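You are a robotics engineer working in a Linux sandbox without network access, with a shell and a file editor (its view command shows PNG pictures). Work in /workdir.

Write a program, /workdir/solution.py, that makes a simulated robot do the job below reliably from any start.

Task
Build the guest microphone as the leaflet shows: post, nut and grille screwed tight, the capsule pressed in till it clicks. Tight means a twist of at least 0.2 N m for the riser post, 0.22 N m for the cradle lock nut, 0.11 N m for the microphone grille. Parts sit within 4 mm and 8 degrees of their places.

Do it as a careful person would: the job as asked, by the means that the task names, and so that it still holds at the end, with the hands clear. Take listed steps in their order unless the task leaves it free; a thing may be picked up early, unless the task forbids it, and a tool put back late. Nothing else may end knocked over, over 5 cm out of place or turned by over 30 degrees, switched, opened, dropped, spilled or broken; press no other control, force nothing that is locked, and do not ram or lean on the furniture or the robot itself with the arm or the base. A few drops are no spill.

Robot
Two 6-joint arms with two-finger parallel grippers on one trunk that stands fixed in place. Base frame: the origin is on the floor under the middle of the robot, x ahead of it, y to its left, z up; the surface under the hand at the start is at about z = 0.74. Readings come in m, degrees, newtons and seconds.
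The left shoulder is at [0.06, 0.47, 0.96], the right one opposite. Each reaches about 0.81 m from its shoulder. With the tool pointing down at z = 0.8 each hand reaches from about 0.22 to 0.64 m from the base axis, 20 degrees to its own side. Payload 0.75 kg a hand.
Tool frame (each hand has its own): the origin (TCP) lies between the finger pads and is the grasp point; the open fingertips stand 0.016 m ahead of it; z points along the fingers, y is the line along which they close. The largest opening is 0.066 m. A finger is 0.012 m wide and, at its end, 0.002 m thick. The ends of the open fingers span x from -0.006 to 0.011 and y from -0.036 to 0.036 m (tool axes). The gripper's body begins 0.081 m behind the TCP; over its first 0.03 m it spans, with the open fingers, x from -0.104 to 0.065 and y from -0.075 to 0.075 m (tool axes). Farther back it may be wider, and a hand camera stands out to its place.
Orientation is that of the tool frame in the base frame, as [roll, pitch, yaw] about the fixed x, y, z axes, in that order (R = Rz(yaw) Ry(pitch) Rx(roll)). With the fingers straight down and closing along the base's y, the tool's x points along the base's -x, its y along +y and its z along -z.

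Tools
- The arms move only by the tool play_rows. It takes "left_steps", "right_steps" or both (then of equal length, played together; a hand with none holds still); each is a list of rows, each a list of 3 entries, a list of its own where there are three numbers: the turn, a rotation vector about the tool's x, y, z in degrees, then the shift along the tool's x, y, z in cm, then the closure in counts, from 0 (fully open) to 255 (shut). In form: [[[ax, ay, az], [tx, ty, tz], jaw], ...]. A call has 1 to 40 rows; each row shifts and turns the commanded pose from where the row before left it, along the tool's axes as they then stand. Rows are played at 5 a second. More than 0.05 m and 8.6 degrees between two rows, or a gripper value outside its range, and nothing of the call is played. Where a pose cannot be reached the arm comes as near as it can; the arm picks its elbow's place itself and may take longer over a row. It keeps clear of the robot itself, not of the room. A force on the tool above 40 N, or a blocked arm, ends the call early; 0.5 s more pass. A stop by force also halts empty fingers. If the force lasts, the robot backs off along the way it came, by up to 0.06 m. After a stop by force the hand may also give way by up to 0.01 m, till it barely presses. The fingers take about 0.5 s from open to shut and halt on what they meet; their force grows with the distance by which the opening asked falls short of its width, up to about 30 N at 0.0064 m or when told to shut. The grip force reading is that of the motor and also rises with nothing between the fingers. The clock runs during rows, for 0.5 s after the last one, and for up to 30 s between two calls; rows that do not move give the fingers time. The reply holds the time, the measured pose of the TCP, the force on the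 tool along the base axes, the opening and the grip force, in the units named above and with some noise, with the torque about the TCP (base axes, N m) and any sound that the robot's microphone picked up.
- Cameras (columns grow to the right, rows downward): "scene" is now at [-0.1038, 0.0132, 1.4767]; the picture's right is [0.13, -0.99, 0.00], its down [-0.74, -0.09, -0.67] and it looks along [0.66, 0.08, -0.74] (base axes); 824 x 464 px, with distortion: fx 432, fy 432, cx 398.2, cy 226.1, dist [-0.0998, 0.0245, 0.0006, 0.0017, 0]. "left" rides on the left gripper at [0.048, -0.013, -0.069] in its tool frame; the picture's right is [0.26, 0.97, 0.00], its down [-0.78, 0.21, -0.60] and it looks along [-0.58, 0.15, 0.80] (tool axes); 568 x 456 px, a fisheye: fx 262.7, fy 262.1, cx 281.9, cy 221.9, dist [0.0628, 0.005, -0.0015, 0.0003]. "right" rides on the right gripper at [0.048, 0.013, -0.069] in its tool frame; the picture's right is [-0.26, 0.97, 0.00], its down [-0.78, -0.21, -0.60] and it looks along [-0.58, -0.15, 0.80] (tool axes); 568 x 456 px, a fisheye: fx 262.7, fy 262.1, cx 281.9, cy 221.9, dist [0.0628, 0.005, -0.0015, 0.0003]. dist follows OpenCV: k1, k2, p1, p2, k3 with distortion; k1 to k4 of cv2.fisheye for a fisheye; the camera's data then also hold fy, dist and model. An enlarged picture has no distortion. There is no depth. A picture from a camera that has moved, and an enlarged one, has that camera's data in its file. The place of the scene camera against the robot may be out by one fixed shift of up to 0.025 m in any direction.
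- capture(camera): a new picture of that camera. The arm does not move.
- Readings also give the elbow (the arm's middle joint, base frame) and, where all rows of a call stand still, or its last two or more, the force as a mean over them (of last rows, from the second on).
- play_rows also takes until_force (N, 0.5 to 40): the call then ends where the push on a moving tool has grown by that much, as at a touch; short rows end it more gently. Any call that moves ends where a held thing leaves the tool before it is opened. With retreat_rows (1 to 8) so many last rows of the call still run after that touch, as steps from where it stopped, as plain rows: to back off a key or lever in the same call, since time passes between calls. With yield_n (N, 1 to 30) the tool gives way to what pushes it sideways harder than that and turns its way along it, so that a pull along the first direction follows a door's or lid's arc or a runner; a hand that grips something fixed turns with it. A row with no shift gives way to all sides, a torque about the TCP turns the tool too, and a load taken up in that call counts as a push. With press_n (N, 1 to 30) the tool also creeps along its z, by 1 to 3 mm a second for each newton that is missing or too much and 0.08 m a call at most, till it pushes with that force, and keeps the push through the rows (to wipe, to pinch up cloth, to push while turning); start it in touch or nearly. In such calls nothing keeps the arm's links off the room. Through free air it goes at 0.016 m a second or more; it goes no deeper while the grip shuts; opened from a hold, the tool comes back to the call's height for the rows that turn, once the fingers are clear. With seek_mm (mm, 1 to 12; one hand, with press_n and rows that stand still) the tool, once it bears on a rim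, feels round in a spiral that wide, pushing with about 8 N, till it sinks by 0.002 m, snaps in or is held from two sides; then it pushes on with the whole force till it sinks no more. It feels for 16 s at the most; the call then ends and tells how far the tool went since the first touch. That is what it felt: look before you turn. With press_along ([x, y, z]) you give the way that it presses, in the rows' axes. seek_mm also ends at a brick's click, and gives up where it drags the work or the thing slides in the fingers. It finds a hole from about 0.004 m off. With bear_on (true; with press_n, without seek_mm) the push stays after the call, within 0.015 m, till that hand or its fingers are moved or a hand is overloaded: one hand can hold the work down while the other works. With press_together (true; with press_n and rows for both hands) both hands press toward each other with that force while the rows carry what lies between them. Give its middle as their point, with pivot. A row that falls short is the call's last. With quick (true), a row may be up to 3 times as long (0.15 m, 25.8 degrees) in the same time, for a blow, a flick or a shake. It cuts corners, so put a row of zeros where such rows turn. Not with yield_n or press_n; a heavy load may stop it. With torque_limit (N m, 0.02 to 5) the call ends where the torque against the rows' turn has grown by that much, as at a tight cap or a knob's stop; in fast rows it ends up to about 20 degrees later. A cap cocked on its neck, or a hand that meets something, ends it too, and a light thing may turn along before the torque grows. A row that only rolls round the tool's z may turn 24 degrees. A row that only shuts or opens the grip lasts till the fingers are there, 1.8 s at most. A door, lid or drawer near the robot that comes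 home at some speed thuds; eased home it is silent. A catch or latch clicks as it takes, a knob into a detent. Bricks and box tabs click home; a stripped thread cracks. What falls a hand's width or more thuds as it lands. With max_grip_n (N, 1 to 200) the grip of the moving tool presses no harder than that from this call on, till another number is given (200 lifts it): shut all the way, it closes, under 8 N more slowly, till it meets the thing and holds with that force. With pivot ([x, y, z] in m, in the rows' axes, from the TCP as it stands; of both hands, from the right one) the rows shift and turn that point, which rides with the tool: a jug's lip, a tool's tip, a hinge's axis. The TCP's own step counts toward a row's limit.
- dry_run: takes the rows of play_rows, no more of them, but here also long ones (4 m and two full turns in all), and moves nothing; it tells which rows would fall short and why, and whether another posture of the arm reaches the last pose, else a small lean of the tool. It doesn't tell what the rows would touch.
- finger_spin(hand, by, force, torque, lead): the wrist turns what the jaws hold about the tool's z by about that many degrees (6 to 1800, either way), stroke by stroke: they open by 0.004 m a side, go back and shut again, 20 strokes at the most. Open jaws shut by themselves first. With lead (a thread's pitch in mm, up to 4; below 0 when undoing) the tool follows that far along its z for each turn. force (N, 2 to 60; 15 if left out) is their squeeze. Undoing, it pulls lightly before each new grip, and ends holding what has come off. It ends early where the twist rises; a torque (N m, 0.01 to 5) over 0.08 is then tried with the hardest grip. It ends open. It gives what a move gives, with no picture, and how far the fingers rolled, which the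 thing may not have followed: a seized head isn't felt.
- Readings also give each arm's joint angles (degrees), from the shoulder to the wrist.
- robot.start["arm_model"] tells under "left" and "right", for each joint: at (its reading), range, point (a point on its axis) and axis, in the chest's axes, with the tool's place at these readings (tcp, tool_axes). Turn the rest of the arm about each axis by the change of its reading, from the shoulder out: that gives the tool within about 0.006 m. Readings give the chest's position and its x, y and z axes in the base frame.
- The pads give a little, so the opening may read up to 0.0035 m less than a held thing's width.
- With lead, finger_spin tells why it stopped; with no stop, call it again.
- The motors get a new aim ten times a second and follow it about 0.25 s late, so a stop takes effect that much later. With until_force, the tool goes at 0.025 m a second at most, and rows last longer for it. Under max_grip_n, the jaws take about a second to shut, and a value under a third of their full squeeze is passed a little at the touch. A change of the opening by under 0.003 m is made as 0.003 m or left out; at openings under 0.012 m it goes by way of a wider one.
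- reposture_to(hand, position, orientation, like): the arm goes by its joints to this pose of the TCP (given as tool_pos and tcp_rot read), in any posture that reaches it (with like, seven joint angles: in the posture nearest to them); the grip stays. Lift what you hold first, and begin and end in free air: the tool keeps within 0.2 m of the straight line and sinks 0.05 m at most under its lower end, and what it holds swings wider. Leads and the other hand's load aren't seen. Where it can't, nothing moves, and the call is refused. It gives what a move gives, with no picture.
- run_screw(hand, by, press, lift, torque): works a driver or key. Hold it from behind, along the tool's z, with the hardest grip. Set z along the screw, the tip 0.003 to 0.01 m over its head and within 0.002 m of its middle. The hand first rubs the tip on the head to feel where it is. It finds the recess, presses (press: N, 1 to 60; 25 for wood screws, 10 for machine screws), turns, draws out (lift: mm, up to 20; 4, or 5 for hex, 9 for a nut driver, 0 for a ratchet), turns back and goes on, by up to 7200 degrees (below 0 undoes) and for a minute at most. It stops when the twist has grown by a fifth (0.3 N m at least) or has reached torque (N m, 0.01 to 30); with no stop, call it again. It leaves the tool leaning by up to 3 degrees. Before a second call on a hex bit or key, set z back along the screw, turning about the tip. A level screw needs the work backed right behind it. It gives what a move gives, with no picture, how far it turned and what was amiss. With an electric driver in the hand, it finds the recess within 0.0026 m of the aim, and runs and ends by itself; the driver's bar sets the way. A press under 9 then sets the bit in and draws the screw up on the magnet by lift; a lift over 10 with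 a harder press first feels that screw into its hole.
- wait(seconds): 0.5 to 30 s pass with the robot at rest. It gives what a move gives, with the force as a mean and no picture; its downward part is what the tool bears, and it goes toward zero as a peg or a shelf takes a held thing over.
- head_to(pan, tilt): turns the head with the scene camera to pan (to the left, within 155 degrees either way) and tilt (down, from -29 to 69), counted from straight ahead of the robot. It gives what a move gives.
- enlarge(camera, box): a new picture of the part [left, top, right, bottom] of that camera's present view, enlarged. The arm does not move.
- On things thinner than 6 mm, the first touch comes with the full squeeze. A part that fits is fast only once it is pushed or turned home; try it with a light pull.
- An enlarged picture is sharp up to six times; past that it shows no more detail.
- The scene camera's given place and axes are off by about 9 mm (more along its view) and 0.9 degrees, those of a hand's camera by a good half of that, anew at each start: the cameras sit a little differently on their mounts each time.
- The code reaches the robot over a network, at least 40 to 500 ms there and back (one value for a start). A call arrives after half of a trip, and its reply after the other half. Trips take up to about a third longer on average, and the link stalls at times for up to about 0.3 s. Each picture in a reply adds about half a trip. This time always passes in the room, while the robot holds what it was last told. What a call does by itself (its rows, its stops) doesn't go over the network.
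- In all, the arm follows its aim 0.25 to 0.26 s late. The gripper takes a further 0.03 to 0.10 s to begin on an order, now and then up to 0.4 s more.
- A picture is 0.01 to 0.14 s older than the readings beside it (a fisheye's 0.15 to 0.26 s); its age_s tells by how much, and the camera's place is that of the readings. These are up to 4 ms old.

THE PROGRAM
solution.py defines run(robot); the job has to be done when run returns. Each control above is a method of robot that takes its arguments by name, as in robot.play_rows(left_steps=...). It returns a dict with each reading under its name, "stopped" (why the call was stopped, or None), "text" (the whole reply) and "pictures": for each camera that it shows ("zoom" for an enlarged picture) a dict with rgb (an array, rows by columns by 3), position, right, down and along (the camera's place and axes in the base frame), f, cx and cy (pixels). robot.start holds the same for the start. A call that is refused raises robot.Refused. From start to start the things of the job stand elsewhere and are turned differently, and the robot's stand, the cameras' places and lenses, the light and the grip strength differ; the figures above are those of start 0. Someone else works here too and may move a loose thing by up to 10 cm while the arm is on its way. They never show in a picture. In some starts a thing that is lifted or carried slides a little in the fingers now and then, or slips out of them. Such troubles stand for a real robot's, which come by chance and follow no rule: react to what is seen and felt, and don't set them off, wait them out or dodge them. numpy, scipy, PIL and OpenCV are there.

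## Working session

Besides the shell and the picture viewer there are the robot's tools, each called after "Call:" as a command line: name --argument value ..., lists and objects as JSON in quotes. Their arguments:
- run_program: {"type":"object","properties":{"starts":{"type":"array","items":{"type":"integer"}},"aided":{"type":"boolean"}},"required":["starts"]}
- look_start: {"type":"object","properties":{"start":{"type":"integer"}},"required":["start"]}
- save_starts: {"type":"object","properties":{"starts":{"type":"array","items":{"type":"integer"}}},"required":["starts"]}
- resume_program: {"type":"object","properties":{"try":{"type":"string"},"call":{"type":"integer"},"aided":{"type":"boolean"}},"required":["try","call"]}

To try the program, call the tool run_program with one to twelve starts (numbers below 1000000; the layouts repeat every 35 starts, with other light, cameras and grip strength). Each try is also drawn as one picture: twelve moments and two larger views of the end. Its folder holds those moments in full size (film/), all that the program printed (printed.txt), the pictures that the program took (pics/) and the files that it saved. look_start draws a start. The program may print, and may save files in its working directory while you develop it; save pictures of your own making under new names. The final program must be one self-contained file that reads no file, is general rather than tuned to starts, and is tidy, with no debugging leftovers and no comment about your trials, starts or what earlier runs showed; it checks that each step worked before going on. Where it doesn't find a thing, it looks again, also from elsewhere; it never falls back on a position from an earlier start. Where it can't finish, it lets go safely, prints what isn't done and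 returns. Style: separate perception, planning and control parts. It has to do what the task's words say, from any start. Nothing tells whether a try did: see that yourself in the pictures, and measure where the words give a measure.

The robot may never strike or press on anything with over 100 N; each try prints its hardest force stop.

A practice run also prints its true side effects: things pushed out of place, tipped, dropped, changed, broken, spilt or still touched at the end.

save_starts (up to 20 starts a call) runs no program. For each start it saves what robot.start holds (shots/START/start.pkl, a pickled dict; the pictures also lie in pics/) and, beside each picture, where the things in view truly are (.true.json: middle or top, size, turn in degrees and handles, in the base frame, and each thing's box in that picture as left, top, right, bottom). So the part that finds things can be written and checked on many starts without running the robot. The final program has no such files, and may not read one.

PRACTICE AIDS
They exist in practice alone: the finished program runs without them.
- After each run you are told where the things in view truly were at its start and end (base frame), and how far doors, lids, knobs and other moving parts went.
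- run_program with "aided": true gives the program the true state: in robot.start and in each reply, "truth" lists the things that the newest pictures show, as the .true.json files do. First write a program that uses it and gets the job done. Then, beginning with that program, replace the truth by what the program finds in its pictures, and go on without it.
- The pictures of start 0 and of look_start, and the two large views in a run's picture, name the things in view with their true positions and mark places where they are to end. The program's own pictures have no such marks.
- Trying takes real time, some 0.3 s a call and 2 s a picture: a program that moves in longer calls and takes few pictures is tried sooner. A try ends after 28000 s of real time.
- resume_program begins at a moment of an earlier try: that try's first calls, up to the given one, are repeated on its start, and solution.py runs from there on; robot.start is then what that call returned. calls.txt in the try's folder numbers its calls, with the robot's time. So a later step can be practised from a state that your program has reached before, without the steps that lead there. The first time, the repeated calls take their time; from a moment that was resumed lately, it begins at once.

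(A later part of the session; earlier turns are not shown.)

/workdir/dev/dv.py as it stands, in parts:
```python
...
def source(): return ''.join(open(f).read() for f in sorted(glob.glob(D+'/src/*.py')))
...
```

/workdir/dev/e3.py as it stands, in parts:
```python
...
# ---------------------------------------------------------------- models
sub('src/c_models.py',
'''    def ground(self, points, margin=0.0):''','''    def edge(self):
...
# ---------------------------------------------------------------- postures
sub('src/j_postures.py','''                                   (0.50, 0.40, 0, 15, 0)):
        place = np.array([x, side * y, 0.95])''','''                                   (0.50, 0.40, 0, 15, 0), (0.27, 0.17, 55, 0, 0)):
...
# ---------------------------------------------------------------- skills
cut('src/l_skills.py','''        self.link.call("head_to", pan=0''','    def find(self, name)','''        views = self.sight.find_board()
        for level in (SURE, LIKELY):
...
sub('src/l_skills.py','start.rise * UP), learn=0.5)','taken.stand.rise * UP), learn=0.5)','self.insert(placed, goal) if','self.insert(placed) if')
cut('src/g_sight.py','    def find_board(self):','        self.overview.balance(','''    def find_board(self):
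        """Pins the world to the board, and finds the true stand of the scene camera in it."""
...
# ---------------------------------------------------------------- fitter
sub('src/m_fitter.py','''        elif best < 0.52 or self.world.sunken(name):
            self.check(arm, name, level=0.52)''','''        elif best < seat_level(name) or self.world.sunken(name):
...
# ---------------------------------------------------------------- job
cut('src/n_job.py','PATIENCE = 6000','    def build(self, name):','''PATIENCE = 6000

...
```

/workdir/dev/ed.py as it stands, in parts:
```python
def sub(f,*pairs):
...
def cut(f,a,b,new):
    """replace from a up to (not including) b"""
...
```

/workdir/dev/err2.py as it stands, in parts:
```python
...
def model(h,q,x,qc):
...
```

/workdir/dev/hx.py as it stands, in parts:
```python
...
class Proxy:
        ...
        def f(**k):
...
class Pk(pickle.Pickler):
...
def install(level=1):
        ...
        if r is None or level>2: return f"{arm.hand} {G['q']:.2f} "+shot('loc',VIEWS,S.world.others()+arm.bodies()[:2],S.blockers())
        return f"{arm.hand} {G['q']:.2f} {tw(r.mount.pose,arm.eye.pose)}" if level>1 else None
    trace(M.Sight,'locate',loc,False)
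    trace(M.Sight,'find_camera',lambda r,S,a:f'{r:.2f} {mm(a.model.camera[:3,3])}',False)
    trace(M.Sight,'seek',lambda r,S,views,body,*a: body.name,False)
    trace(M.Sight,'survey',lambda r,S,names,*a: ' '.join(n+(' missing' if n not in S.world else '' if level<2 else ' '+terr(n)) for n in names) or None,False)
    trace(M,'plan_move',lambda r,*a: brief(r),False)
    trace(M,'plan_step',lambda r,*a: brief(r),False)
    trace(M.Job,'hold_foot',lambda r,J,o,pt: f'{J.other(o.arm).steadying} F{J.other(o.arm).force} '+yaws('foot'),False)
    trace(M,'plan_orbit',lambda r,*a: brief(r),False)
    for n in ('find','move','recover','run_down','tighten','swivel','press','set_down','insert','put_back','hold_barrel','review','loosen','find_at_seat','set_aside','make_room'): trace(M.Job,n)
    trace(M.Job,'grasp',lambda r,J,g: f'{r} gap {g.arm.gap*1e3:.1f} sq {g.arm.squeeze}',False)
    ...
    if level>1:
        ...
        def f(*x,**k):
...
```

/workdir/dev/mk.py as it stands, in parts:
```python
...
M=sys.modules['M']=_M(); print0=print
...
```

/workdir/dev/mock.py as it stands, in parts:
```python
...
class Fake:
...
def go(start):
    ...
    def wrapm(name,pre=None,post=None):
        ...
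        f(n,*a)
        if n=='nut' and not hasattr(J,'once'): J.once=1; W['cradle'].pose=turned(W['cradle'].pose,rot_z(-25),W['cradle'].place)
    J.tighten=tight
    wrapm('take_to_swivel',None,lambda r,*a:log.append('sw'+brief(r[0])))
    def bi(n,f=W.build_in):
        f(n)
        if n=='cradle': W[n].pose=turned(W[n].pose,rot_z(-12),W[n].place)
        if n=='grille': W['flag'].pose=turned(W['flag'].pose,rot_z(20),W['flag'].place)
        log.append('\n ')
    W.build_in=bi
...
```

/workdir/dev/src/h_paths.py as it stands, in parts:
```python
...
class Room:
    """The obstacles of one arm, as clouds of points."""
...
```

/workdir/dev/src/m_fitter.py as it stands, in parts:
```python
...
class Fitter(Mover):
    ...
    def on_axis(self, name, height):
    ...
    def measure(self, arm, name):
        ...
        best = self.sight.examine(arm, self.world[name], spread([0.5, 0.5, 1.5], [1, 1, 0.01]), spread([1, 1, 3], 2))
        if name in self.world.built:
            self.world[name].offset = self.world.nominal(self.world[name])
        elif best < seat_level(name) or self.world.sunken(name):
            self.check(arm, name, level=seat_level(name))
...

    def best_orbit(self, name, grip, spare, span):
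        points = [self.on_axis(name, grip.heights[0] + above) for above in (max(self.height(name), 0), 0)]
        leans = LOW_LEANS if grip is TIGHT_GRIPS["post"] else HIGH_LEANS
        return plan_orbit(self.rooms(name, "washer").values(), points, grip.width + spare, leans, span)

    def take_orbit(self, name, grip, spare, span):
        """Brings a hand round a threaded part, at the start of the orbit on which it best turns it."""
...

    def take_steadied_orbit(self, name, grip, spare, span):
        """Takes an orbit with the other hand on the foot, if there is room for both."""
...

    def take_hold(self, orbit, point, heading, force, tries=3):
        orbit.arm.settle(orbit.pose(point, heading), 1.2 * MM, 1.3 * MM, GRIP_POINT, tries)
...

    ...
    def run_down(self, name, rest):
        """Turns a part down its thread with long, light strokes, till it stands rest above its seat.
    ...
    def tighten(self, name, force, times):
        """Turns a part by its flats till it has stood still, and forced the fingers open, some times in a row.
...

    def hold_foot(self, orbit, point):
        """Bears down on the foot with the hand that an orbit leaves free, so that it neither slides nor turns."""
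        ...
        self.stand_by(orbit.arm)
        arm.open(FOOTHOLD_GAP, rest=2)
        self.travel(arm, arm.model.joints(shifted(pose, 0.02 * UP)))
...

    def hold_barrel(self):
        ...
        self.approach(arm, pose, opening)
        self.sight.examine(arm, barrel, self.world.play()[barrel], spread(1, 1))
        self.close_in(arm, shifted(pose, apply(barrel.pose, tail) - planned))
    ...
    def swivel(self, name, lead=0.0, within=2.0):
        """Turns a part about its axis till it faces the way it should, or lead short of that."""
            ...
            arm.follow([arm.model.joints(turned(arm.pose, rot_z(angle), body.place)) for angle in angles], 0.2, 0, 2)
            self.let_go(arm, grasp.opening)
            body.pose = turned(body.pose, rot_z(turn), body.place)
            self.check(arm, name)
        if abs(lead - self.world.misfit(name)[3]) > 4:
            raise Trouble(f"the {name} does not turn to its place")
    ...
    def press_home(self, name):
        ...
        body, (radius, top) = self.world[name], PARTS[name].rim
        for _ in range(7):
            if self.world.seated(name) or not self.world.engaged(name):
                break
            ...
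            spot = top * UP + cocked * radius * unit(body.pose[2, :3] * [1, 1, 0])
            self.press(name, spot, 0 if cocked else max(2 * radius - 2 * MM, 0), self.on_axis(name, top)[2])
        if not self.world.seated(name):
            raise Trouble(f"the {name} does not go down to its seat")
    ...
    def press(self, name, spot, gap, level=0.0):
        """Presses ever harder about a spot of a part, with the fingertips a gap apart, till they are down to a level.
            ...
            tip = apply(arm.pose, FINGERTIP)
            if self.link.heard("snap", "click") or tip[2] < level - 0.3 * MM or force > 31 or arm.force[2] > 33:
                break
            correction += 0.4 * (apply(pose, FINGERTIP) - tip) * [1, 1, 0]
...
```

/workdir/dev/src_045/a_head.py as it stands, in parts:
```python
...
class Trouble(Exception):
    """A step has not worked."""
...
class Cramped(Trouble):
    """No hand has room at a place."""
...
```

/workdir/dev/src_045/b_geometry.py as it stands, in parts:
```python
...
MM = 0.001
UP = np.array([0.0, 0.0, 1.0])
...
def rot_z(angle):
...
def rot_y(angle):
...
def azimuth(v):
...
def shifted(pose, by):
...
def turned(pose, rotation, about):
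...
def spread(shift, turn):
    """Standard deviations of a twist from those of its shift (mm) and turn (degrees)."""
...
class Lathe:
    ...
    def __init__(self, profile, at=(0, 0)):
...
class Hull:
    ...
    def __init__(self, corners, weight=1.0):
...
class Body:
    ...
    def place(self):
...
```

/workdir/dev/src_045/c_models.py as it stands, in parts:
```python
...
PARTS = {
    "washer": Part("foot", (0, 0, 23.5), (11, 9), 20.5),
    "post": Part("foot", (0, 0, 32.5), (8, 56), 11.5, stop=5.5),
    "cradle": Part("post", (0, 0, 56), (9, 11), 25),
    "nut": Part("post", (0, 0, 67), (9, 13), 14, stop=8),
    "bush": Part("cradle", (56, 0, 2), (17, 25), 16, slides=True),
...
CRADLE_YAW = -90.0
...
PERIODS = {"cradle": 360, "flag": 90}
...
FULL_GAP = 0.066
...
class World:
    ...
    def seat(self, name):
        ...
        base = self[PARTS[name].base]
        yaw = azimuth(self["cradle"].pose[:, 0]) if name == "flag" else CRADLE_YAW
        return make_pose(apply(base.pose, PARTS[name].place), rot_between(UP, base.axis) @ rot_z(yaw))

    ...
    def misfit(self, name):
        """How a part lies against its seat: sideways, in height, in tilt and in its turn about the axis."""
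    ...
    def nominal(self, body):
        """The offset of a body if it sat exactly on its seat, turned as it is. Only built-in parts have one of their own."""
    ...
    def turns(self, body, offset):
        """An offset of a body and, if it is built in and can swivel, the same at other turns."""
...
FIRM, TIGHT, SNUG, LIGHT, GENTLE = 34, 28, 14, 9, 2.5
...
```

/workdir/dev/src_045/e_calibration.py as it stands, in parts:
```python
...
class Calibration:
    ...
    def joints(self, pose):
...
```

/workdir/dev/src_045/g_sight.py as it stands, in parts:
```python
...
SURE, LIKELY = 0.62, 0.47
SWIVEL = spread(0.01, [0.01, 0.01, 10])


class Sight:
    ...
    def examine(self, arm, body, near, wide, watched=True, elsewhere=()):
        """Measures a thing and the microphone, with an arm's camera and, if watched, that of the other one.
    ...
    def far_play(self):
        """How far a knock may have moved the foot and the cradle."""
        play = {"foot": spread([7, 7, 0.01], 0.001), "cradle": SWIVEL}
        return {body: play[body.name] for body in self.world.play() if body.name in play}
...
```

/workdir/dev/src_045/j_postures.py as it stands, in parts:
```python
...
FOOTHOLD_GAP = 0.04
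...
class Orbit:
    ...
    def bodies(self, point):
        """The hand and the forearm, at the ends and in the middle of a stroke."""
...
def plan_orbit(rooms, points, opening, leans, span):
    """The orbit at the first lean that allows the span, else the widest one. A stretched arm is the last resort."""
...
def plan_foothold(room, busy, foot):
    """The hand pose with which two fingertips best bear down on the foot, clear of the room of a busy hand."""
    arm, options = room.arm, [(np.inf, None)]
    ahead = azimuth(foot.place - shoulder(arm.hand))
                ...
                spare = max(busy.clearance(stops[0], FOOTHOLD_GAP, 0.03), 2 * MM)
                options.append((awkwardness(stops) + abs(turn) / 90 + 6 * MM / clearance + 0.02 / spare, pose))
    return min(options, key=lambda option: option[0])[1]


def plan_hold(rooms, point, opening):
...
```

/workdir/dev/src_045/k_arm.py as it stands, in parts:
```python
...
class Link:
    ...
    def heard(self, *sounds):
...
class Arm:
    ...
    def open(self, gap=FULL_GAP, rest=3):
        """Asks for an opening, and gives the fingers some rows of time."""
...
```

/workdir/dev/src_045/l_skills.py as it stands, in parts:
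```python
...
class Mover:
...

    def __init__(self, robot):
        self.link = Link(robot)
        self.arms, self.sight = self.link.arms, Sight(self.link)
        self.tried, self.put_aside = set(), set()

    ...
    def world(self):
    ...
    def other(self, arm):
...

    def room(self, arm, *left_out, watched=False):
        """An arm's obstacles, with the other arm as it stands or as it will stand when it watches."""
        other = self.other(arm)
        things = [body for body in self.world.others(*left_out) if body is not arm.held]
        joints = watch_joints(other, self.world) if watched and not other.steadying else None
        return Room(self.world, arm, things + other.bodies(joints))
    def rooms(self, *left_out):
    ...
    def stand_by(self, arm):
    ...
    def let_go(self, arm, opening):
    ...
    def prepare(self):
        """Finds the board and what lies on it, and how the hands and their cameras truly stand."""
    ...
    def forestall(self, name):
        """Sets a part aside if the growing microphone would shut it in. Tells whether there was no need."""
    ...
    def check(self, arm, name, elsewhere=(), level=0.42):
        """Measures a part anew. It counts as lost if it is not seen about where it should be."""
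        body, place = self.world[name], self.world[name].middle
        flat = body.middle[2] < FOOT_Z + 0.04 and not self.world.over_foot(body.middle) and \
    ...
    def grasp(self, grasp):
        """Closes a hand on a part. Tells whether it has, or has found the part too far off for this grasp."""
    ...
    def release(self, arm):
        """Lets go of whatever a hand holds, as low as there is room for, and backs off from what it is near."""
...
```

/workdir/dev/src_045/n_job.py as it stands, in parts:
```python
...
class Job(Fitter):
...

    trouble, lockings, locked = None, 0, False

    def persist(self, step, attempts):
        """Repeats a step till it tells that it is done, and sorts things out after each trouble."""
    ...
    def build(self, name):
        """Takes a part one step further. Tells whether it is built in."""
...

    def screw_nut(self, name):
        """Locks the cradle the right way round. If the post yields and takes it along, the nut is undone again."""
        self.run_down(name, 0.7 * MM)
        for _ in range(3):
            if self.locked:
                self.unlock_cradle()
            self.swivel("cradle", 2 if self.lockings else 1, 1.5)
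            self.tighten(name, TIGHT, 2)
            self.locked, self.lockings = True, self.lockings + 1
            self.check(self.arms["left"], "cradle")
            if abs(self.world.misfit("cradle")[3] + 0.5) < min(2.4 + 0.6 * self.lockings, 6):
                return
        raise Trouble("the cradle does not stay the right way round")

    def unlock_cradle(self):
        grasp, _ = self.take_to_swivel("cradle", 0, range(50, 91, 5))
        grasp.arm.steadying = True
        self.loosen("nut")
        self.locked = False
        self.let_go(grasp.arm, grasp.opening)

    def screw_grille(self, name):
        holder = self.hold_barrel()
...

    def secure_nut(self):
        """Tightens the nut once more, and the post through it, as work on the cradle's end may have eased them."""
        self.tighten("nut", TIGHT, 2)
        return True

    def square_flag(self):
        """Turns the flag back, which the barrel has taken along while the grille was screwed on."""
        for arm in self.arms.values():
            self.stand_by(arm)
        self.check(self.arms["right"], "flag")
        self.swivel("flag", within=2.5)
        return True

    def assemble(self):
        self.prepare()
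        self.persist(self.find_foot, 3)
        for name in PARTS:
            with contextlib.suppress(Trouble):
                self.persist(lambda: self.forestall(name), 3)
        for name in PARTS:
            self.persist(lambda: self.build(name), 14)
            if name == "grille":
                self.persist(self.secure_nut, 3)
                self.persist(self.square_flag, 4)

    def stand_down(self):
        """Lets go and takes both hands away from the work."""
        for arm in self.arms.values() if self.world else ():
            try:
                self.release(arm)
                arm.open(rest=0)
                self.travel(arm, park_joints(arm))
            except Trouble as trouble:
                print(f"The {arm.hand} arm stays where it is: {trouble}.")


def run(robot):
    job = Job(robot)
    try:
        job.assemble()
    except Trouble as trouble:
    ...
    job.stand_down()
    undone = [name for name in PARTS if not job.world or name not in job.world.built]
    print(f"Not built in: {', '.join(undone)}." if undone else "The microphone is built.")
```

View /workdir/dev/v/a.png

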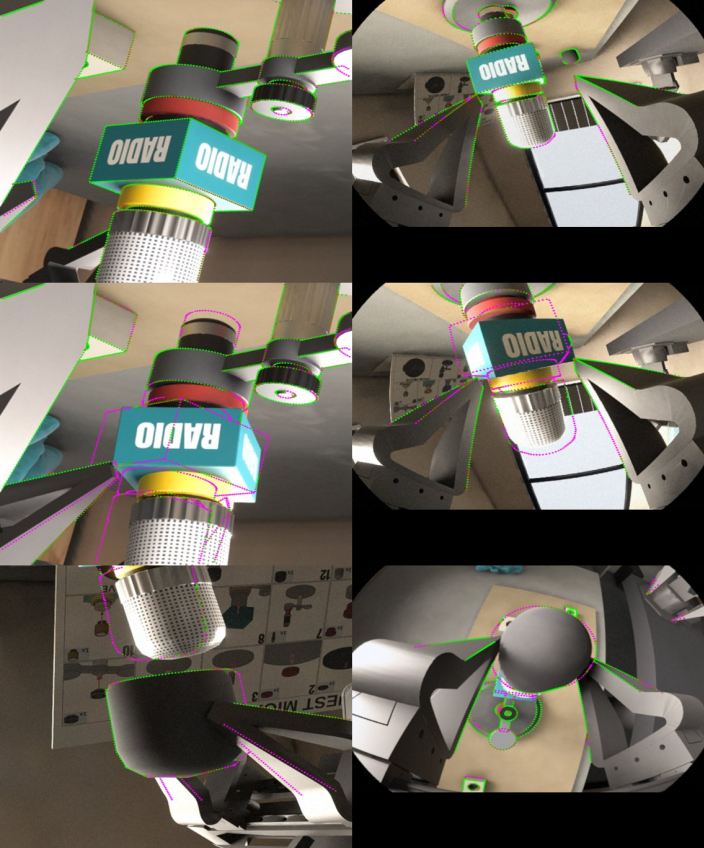

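```bash
cd /workdir/dev; export OPENBLAS_NUM_THREADS=1; grep -A5 "def chain" src/b_geometry.py; cat > e5.py <<'E'
from ed import sub,cut
sub('src/c_models.py','''        yaw = azimuth(self["cradle"].pose[:, 0]) if name == "flag" else CRADLE_YAW
''','''        yaw = (azimuth(self["cradle"].pose[:, 0]) + CRADLE_YAW) / 2 if name == "flag" else CRADLE_YAW
''')
sub('src/g_sight.py','''SWIVEL = spread(0.01, [0.01, 0.01, 10])
''','''SWIVEL, ROCKING = spread(0.01, [0.01, 0.01, 10]), spread([2, 2, 3], [3.5, 3.5, 0.01])
''','''moved the foot and the cradle."""
        play = {"foot": spread([7, 7, 0.01], 0.001), "cradle": SWIVEL}''','''moved the foot, the cradle and the barrel."""
        play = {"foot": spread([7, 7, 0.01], 0.001), "cradle": SWIVEL, "barrel": ROCKING}''')
sub('src/l_skills.py','''        if name in self.world.built:
            best = self.sight.examine(arm, body, self.world.play()[body], SWIVEL)
''','''        if name in self.world.built and name in PERIODS:
            best = self.sight.examine(arm, body, self.world.play()[body], SWIVEL)
        elif name in self.world.built:
            best = self.sight.examine(arm, self.world["barrel"], ROCKING / 4, ROCKING)
''','''    def room(self, arm, *left_out, watched=False):
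        """An arm's obstacles, with the other arm as it stands or as it will stand when it watches."""
''','''    def room(self, arm, *left_out, watched=False, joints=None):
        """An arm's obstacles, with the other arm as it stands, as it will stand when it watches, or at some joints."""
''','''and not other.steadying else None''','''and not other.steadying else joints''',
'''        """Measures a part anew. It counts as lost if it is not seen about where it should be."""
''','''        """Measures a part anew, or the barrel that it is fixed to. It is lost if it is not seen about where it was."""
''')
sub('src/m_fitter.py','''    def best_orbit(self, name, grip, spare, span):
''','''    def best_orbit(self, name, grip, spare, span, rooms=None):
''','plan_orbit(self.rooms(name, "washer").values(), points','plan_orbit(rooms or self.rooms(name, "washer").values(), points',
'''            self.let_go(arm, grasp.opening)
            body.pose = turned''','''            self.let_go(arm, FULL_GAP if name == "flag" else grasp.opening)
            body.pose = turned''',
'''        for _ in range(7):
            if self.world.seated''','''        for attempt in range(7):
            if self.world.seated''',
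'''            self.press(name, spot, 0 if cocked else max(2 * radius - 2 * MM, 0), self.on_axis(name, top)[2])
''','''            level = self.on_axis(name, top)[2] - attempt * 0.5 * MM
            self.press(name, spot, 0 if cocked else max(2 * radius - 2 * MM, 0), level)
''','''            if self.link.heard("snap", "click") or tip[2] < level - 0.3 * MM or force > 31 or arm.force[2] > 33:
''','''            down = tip[2] < level + (1.5 if force > 10 else -0.3) * MM
            if down or self.link.heard("snap", "click") or force > 31 or arm.force[2] > 30:
''','''self.world.play()[barrel], spread(1, 1))''','''self.world.play()[barrel], ROCKING)''',
'''        if abs(lead - self.world.misfit(name)[3]) > 4:''','''        if abs(lead - self.world.misfit(name)[3]) > within + 2:''')
cut('src/m_fitter.py','    def take_steadied_orbit','    def take_hold','''    def steady_foot(self, name, grip, spare, span):
        """Puts one hand on the foot, if that leaves the other one room to turn a part."""
        options = []
        for arm in self.arms.values():
            holder = self.other(arm)
            with contextlib.suppress(Cramped):
                orbit = self.best_orbit(name, grip, spare, span, [self.room(arm, name, "washer", watched=True)])
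                busy = Room(self.world, holder, orbit.bodies(self.on_axis(name, grip.heights[0])))
                pose = plan_foothold(self.room(holder, "foot", watched=True), busy, self.world["foot"])
                room = self.room(arm, name, "washer", joints=holder.model.joints(pose))
                orbit = self.best_orbit(name, grip, spare, span, [room])
                if orbit.span > 49 and orbit.lean < 56:
                    bend = arm.model.joints(orbit.pose(self.on_axis(name, 0), orbit.first))[2]
                    options.append((min(bend, 60) + orbit.span - abs(orbit.lean - 40), holder, pose))
        if options:
            with contextlib.suppress(Cramped):
                self.hold_foot(*max(options, key=lambda option: option[0])[1:])

    def take_steadied_orbit(self, name, grip, spare, span):
        """Takes an orbit with the other hand on the foot, if there is room for both."""
        self.steady_foot(name, grip, spare, span)
        with contextlib.suppress(Cramped):
            if self.best_orbit(name, grip, spare, span).span > 44:
                return self.take_orbit(name, grip, spare, span)
        for arm in self.arms.values():
            self.release(arm)
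        return self.take_orbit(name, grip, spare, span)

''')
cut('src/m_fitter.py','    def hold_foot','        arm.open(FOOTHOLD_GAP','''    def hold_foot(self, arm, pose):
        """Bears down on the foot with two fingertips, so that it neither slides nor turns."""
        self.stand_by(self.other(arm))
''')
sub('src/j_postures.py','arm, options = room.arm, [(np.inf, None)]','arm, options = room.arm, []',
'''0.02 / spare, pose))
''','''0.02 / spare, pose))
    if not options:
        raise Cramped("no hand has room to hold the foot", foot.place)
''')
cut('src/n_job.py','    def screw_nut','    def unlock_cradle','''    def screw_nut(self, name):
        self.run_down(name, 0.7 * MM)
        for _ in range(3):
            if self.lock_cradle(min(2.5 + 0.6 * self.lockings, 5.5), self.locked):
                return
        raise Trouble("the cradle does not stay the right way round")

    def lock_cradle(self, within, anew):
        """Tightens the nut, anew after undoing it. Tells whether the cradle has stayed the right way round.

        It does not if the post yields and takes it along.
        """
        if anew:
            self.unlock_cradle()
        if not self.locked:
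            self.swivel("cradle", 2 if self.lockings else 1, 1.5)
        self.tighten("nut", TIGHT, 2)
        self.locked, self.lockings = True, self.lockings + 1
        self.check(self.arms["left"], "cradle")
        return abs(self.world.misfit("cradle")[3] + 0.5) < within

''')
cut('src/n_job.py','    def secure_nut','    def stand_down','''    def secure_nut(self):
        """Tightens the nut once more, and the post through it, as work on the cradle's end may have eased them."""
        if not self.lock_cradle(3.5, False):
            try:
                self.lock_cradle(3.5, True)
            except Cramped:
                if not self.locked:
                    raise
                for arm in self.arms.values():
                    self.release(arm)
        return True

    def look_at(self, name):
        for arm in self.arms.values():
            self.stand_by(arm)
        self.check(self.arms["right"], name)

    def square_flag(self):
        """Turns the flag back, which the barrel has taken along while the grille was screwed on."""
        self.look_at("flag")
        self.swivel("flag", within=3.5)
        return True

    def settle_barrel(self):
        """Presses the barrel down by the grille if it stands high or askew. Tells whether there was no need."""
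        self.look_at("barrel")
        _, height, tilt, _ = self.world.misfit("barrel")
        if height < 1.3 * MM and tilt < 2.3:
            return True
        top = PARTS["grille"].rim[1]
        self.press("grille", top * UP, 0, self.on_axis("barrel", PARTS["grille"].place[2] + top)[2])
        return False

    def finish_off(self):
        """Puts right what screwing the grille on may have upset."""
        for step, flaw in ((self.secure_nut, "the nut may be loose"), (self.square_flag, "the flag may be turned"),
                           (self.settle_barrel, "the barrel may be askew")):
            try:
                self.persist(step, 4)
            except Trouble:
                self.flaws.append(flaw)

    def assemble(self):
        self.prepare()
        self.persist(self.find_foot, 3)
        for name in PARTS:
            with contextlib.suppress(Trouble):
                self.persist(lambda: self.forestall(name), 3)
        for name in PARTS:
            self.persist(lambda: self.build(name), 14)
            if name == "grille":
                self.finish_off()

''')
sub('src/n_job.py','''    trouble, lockings, locked = None, 0, False
''','''    def __init__(self, robot):
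        super().__init__(robot)
        self.trouble, self.flaws, self.lockings, self.locked = None, [], 0, False
''','''    undone = [name for name in PARTS if not job.world or name not in job.world.built]
    print(f"Not built in: {', '.join(undone)}." if undone else "The microphone is built.")''',
'''    flaws = job.flaws + [f"the {name} is not built in" for name in PARTS if not job.world or name not in job.world.built]
    print(f"Not done: {', '.join(flaws)}." if flaws else "The microphone is built.")''')
sub('hx.py',"lambda r,J,o,pt: f'{J.other(o.arm).steadying} F{J.other(o.arm).force} '","lambda r,J,a,pt: f'{a.hand} F{a.force} '")
sub('mock.py',"    J.tighten=tight\n","    J.tighten=tight\n    wrapm('hold_foot',lambda a,p:log.append('H'+a.hand[0]))\n    def press(n,*a,f=J.press):\n        f(n,*a); log.append('press'+n)\n        if n=='grille': W['barrel'].offset=W.nominal(W['barrel'])\n    J.press=press\n",
"        if n=='grille': W['flag']","        if n=='grille': W['cradle'].pose=turned(W['cradle'].pose,rot_z(6),W['cradle'].place); W['barrel'].pose=turned(shifted(W['barrel'].pose,.002*UP),rot_y(4),W['bush'].place)\n        if n=='grille': W['flag']")
E
python e5.py; grep -n -A4 "^def spread(" src/b_geometry.py
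(timeout 560 python mock.py 0 6 7 10 > m1.txt 2>&1 &); timeout 560 python mock.py 3 14 19 4 > m2.txt 2>&1; sleep 20; cat m1.txt m2.txt | python -c "
import sys,re
for l in sys.stdin:
    if 'washer' in l: print(' '.join(w for w in l.split() if re.match(r'H[lr]|orb./*|sw|pressg|\|',w) and not re.match(r'orb.\d+/(100|9|8|7)',w)).replace('orb','').replace('| | | | | ',''))
    elif l.strip(): print(l.strip()[:120])" | sed 's/c[0-9]\.[0-9]//g' | uniq -c | cut -c6-
```

```text
    def chain(self):
        """The body and all that carry it."""
        return [self, *self.carrier.chain()] if self.carrier else [self]

    @property
    def place(self):
82:def spread(shift, turn):
83-    """Standard deviations of a twist from those of its shift (mm) and turn (degrees)."""
84-    return np.r_[np.ones(3) * shift * MM, np.ones(3) * turn]
85-
86-
 1 == 0 sim 1760 calls 813 cpu 77
 1 | Hl r40/60e56 | | swl60/60 Hr l35/60e70 swl65/65 r35/60e46 swr30/30 Hr l35/60e70 | | Hr l35/60e61 swl60/60 swr40/36 pressgrille
 1 == 6 sim 1742 calls 821 cpu 78
 1 | Hr l40/60e62 | | swr65/65 Hr l35/60e55 swr60/60 l35/60e55 swr20/20 Hl r35/60e65 | l50/50e49 l50/50e49 | Hr l35/60e53 swl60/60 swr30/26 pressgrille
 1 == 7 sim 1902 calls 893 cpu 105
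 1 | Hl r55/60e58 | | swr15/15 Hr l35/60e69 swr55/55 l35/60e69 swr15/15 Hr l35/60e69 | | Hr l60/55e49 swl65/65 r40/25e31 swl65/65 Hr l35/60e61 swr25/21 pressgrille
 1 == 3 sim 1715 calls 790 cpu 77
 1 | l50/45e43 | | swl60/60 Hr l35/60e82 swl65/65 r50/60e45 swl20/20 Hr l35/60e82 | | Hr l35/60e69 swl60/60 swr80/76 pressgrille
 1 == 14 sim 1712 calls 798 cpu 63
 1 | Hr l40/60e55 | | swl65/65 l35/60e54 swl55/55 r45/50e45 swr35/35 l35/60e54 | l50/60e46 l50/60e46 | Hr l35/60e51 swl65/65 swr-85/81 pressgrille
 1 == 19 sim 1808 calls 853 cpu 78
 1 | Hr l40/60e62 | | swr65/65 Hl r35/60e65 swr60/60 l35/60e55 swr20/20 Hl r35/60e65 | l50/50e49 l50/50e49 | Hr l35/60e53 swl60/60 swr30/26 pressgrille
 1 == 4 sim 1914 calls 890 cpu 105
 1 | Hl r40/50e53 | | swl-65/65 Hr l35/60e76 swl60/60 r35/60e63 swl15/15 Hr l35/60e76 | | Hr l35/60e71 swl55/55 r65/20e40 swl-65/65 Hr l35/60e70 swr30/26 pressgrille
```

```bash
cd /workdir/dev; export OPENBLAS_NUM_THREADS=1; python - <<'E'
from ed import sub
sub('src/m_fitter.py','if orbit.span > 49 and orbit.lean < 56:','if orbit.span > 44 and orbit.lean < 56:')
sub('src/n_job.py','self.lock_cradle(3.5, False)','self.lock_cradle(4, False)','self.lock_cradle(3.5, True)','self.lock_cradle(4, True)')
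import dv,re,ast,collections
s=dv.source(); c=collections.Counter(re.findall(r'[A-Za-z_]\w*',s)); t=ast.parse(s)
names=[n.name for n in ast.walk(t) if isinstance(n,(ast.FunctionDef,ast.ClassDef))]+[k for k in dv.M.__dict__ if not k.startswith('__')]
print('unused',sorted({n for n in names if c[n]<2}),'long',[i for i,l in enumerate(s.split('\n')) if len(l)>125],len(s.split('\n')))
E
python mk.py; rm -rf src_046; cp -r src src_046; grep -n "open(\|pickle\|import " ../solution.py | grep -v "arm.open\|def open" | head -12; tail -12 ../solution.py
```

```text
unused ['__contains__', '__getitem__'] long [] 2792
10:import contextlib
11:import copy
12:import heapq
13:import itertools
14:from collections import Counter
15:from functools import cache, cached_property
17:import cv2
18:import numpy as np
19:from scipy.spatial import ConvexHull, cKDTree
20:from scipy.spatial.transform import Rotation
                print(f"The {arm.hand} arm stays where it is: {trouble}.")


def run(robot):
    job = Job(robot)
    try:
        job.assemble()
    except Trouble as trouble:
        print(f"Giving up: {trouble}.")
    job.stand_down()
    flaws = job.flaws + [f"the {name} is not built in" for name in PARTS if not job.world or name not in job.world.built]
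    print(f"Not done: {', '.join(flaws)}." if flaws else "The microphone is built.")
```

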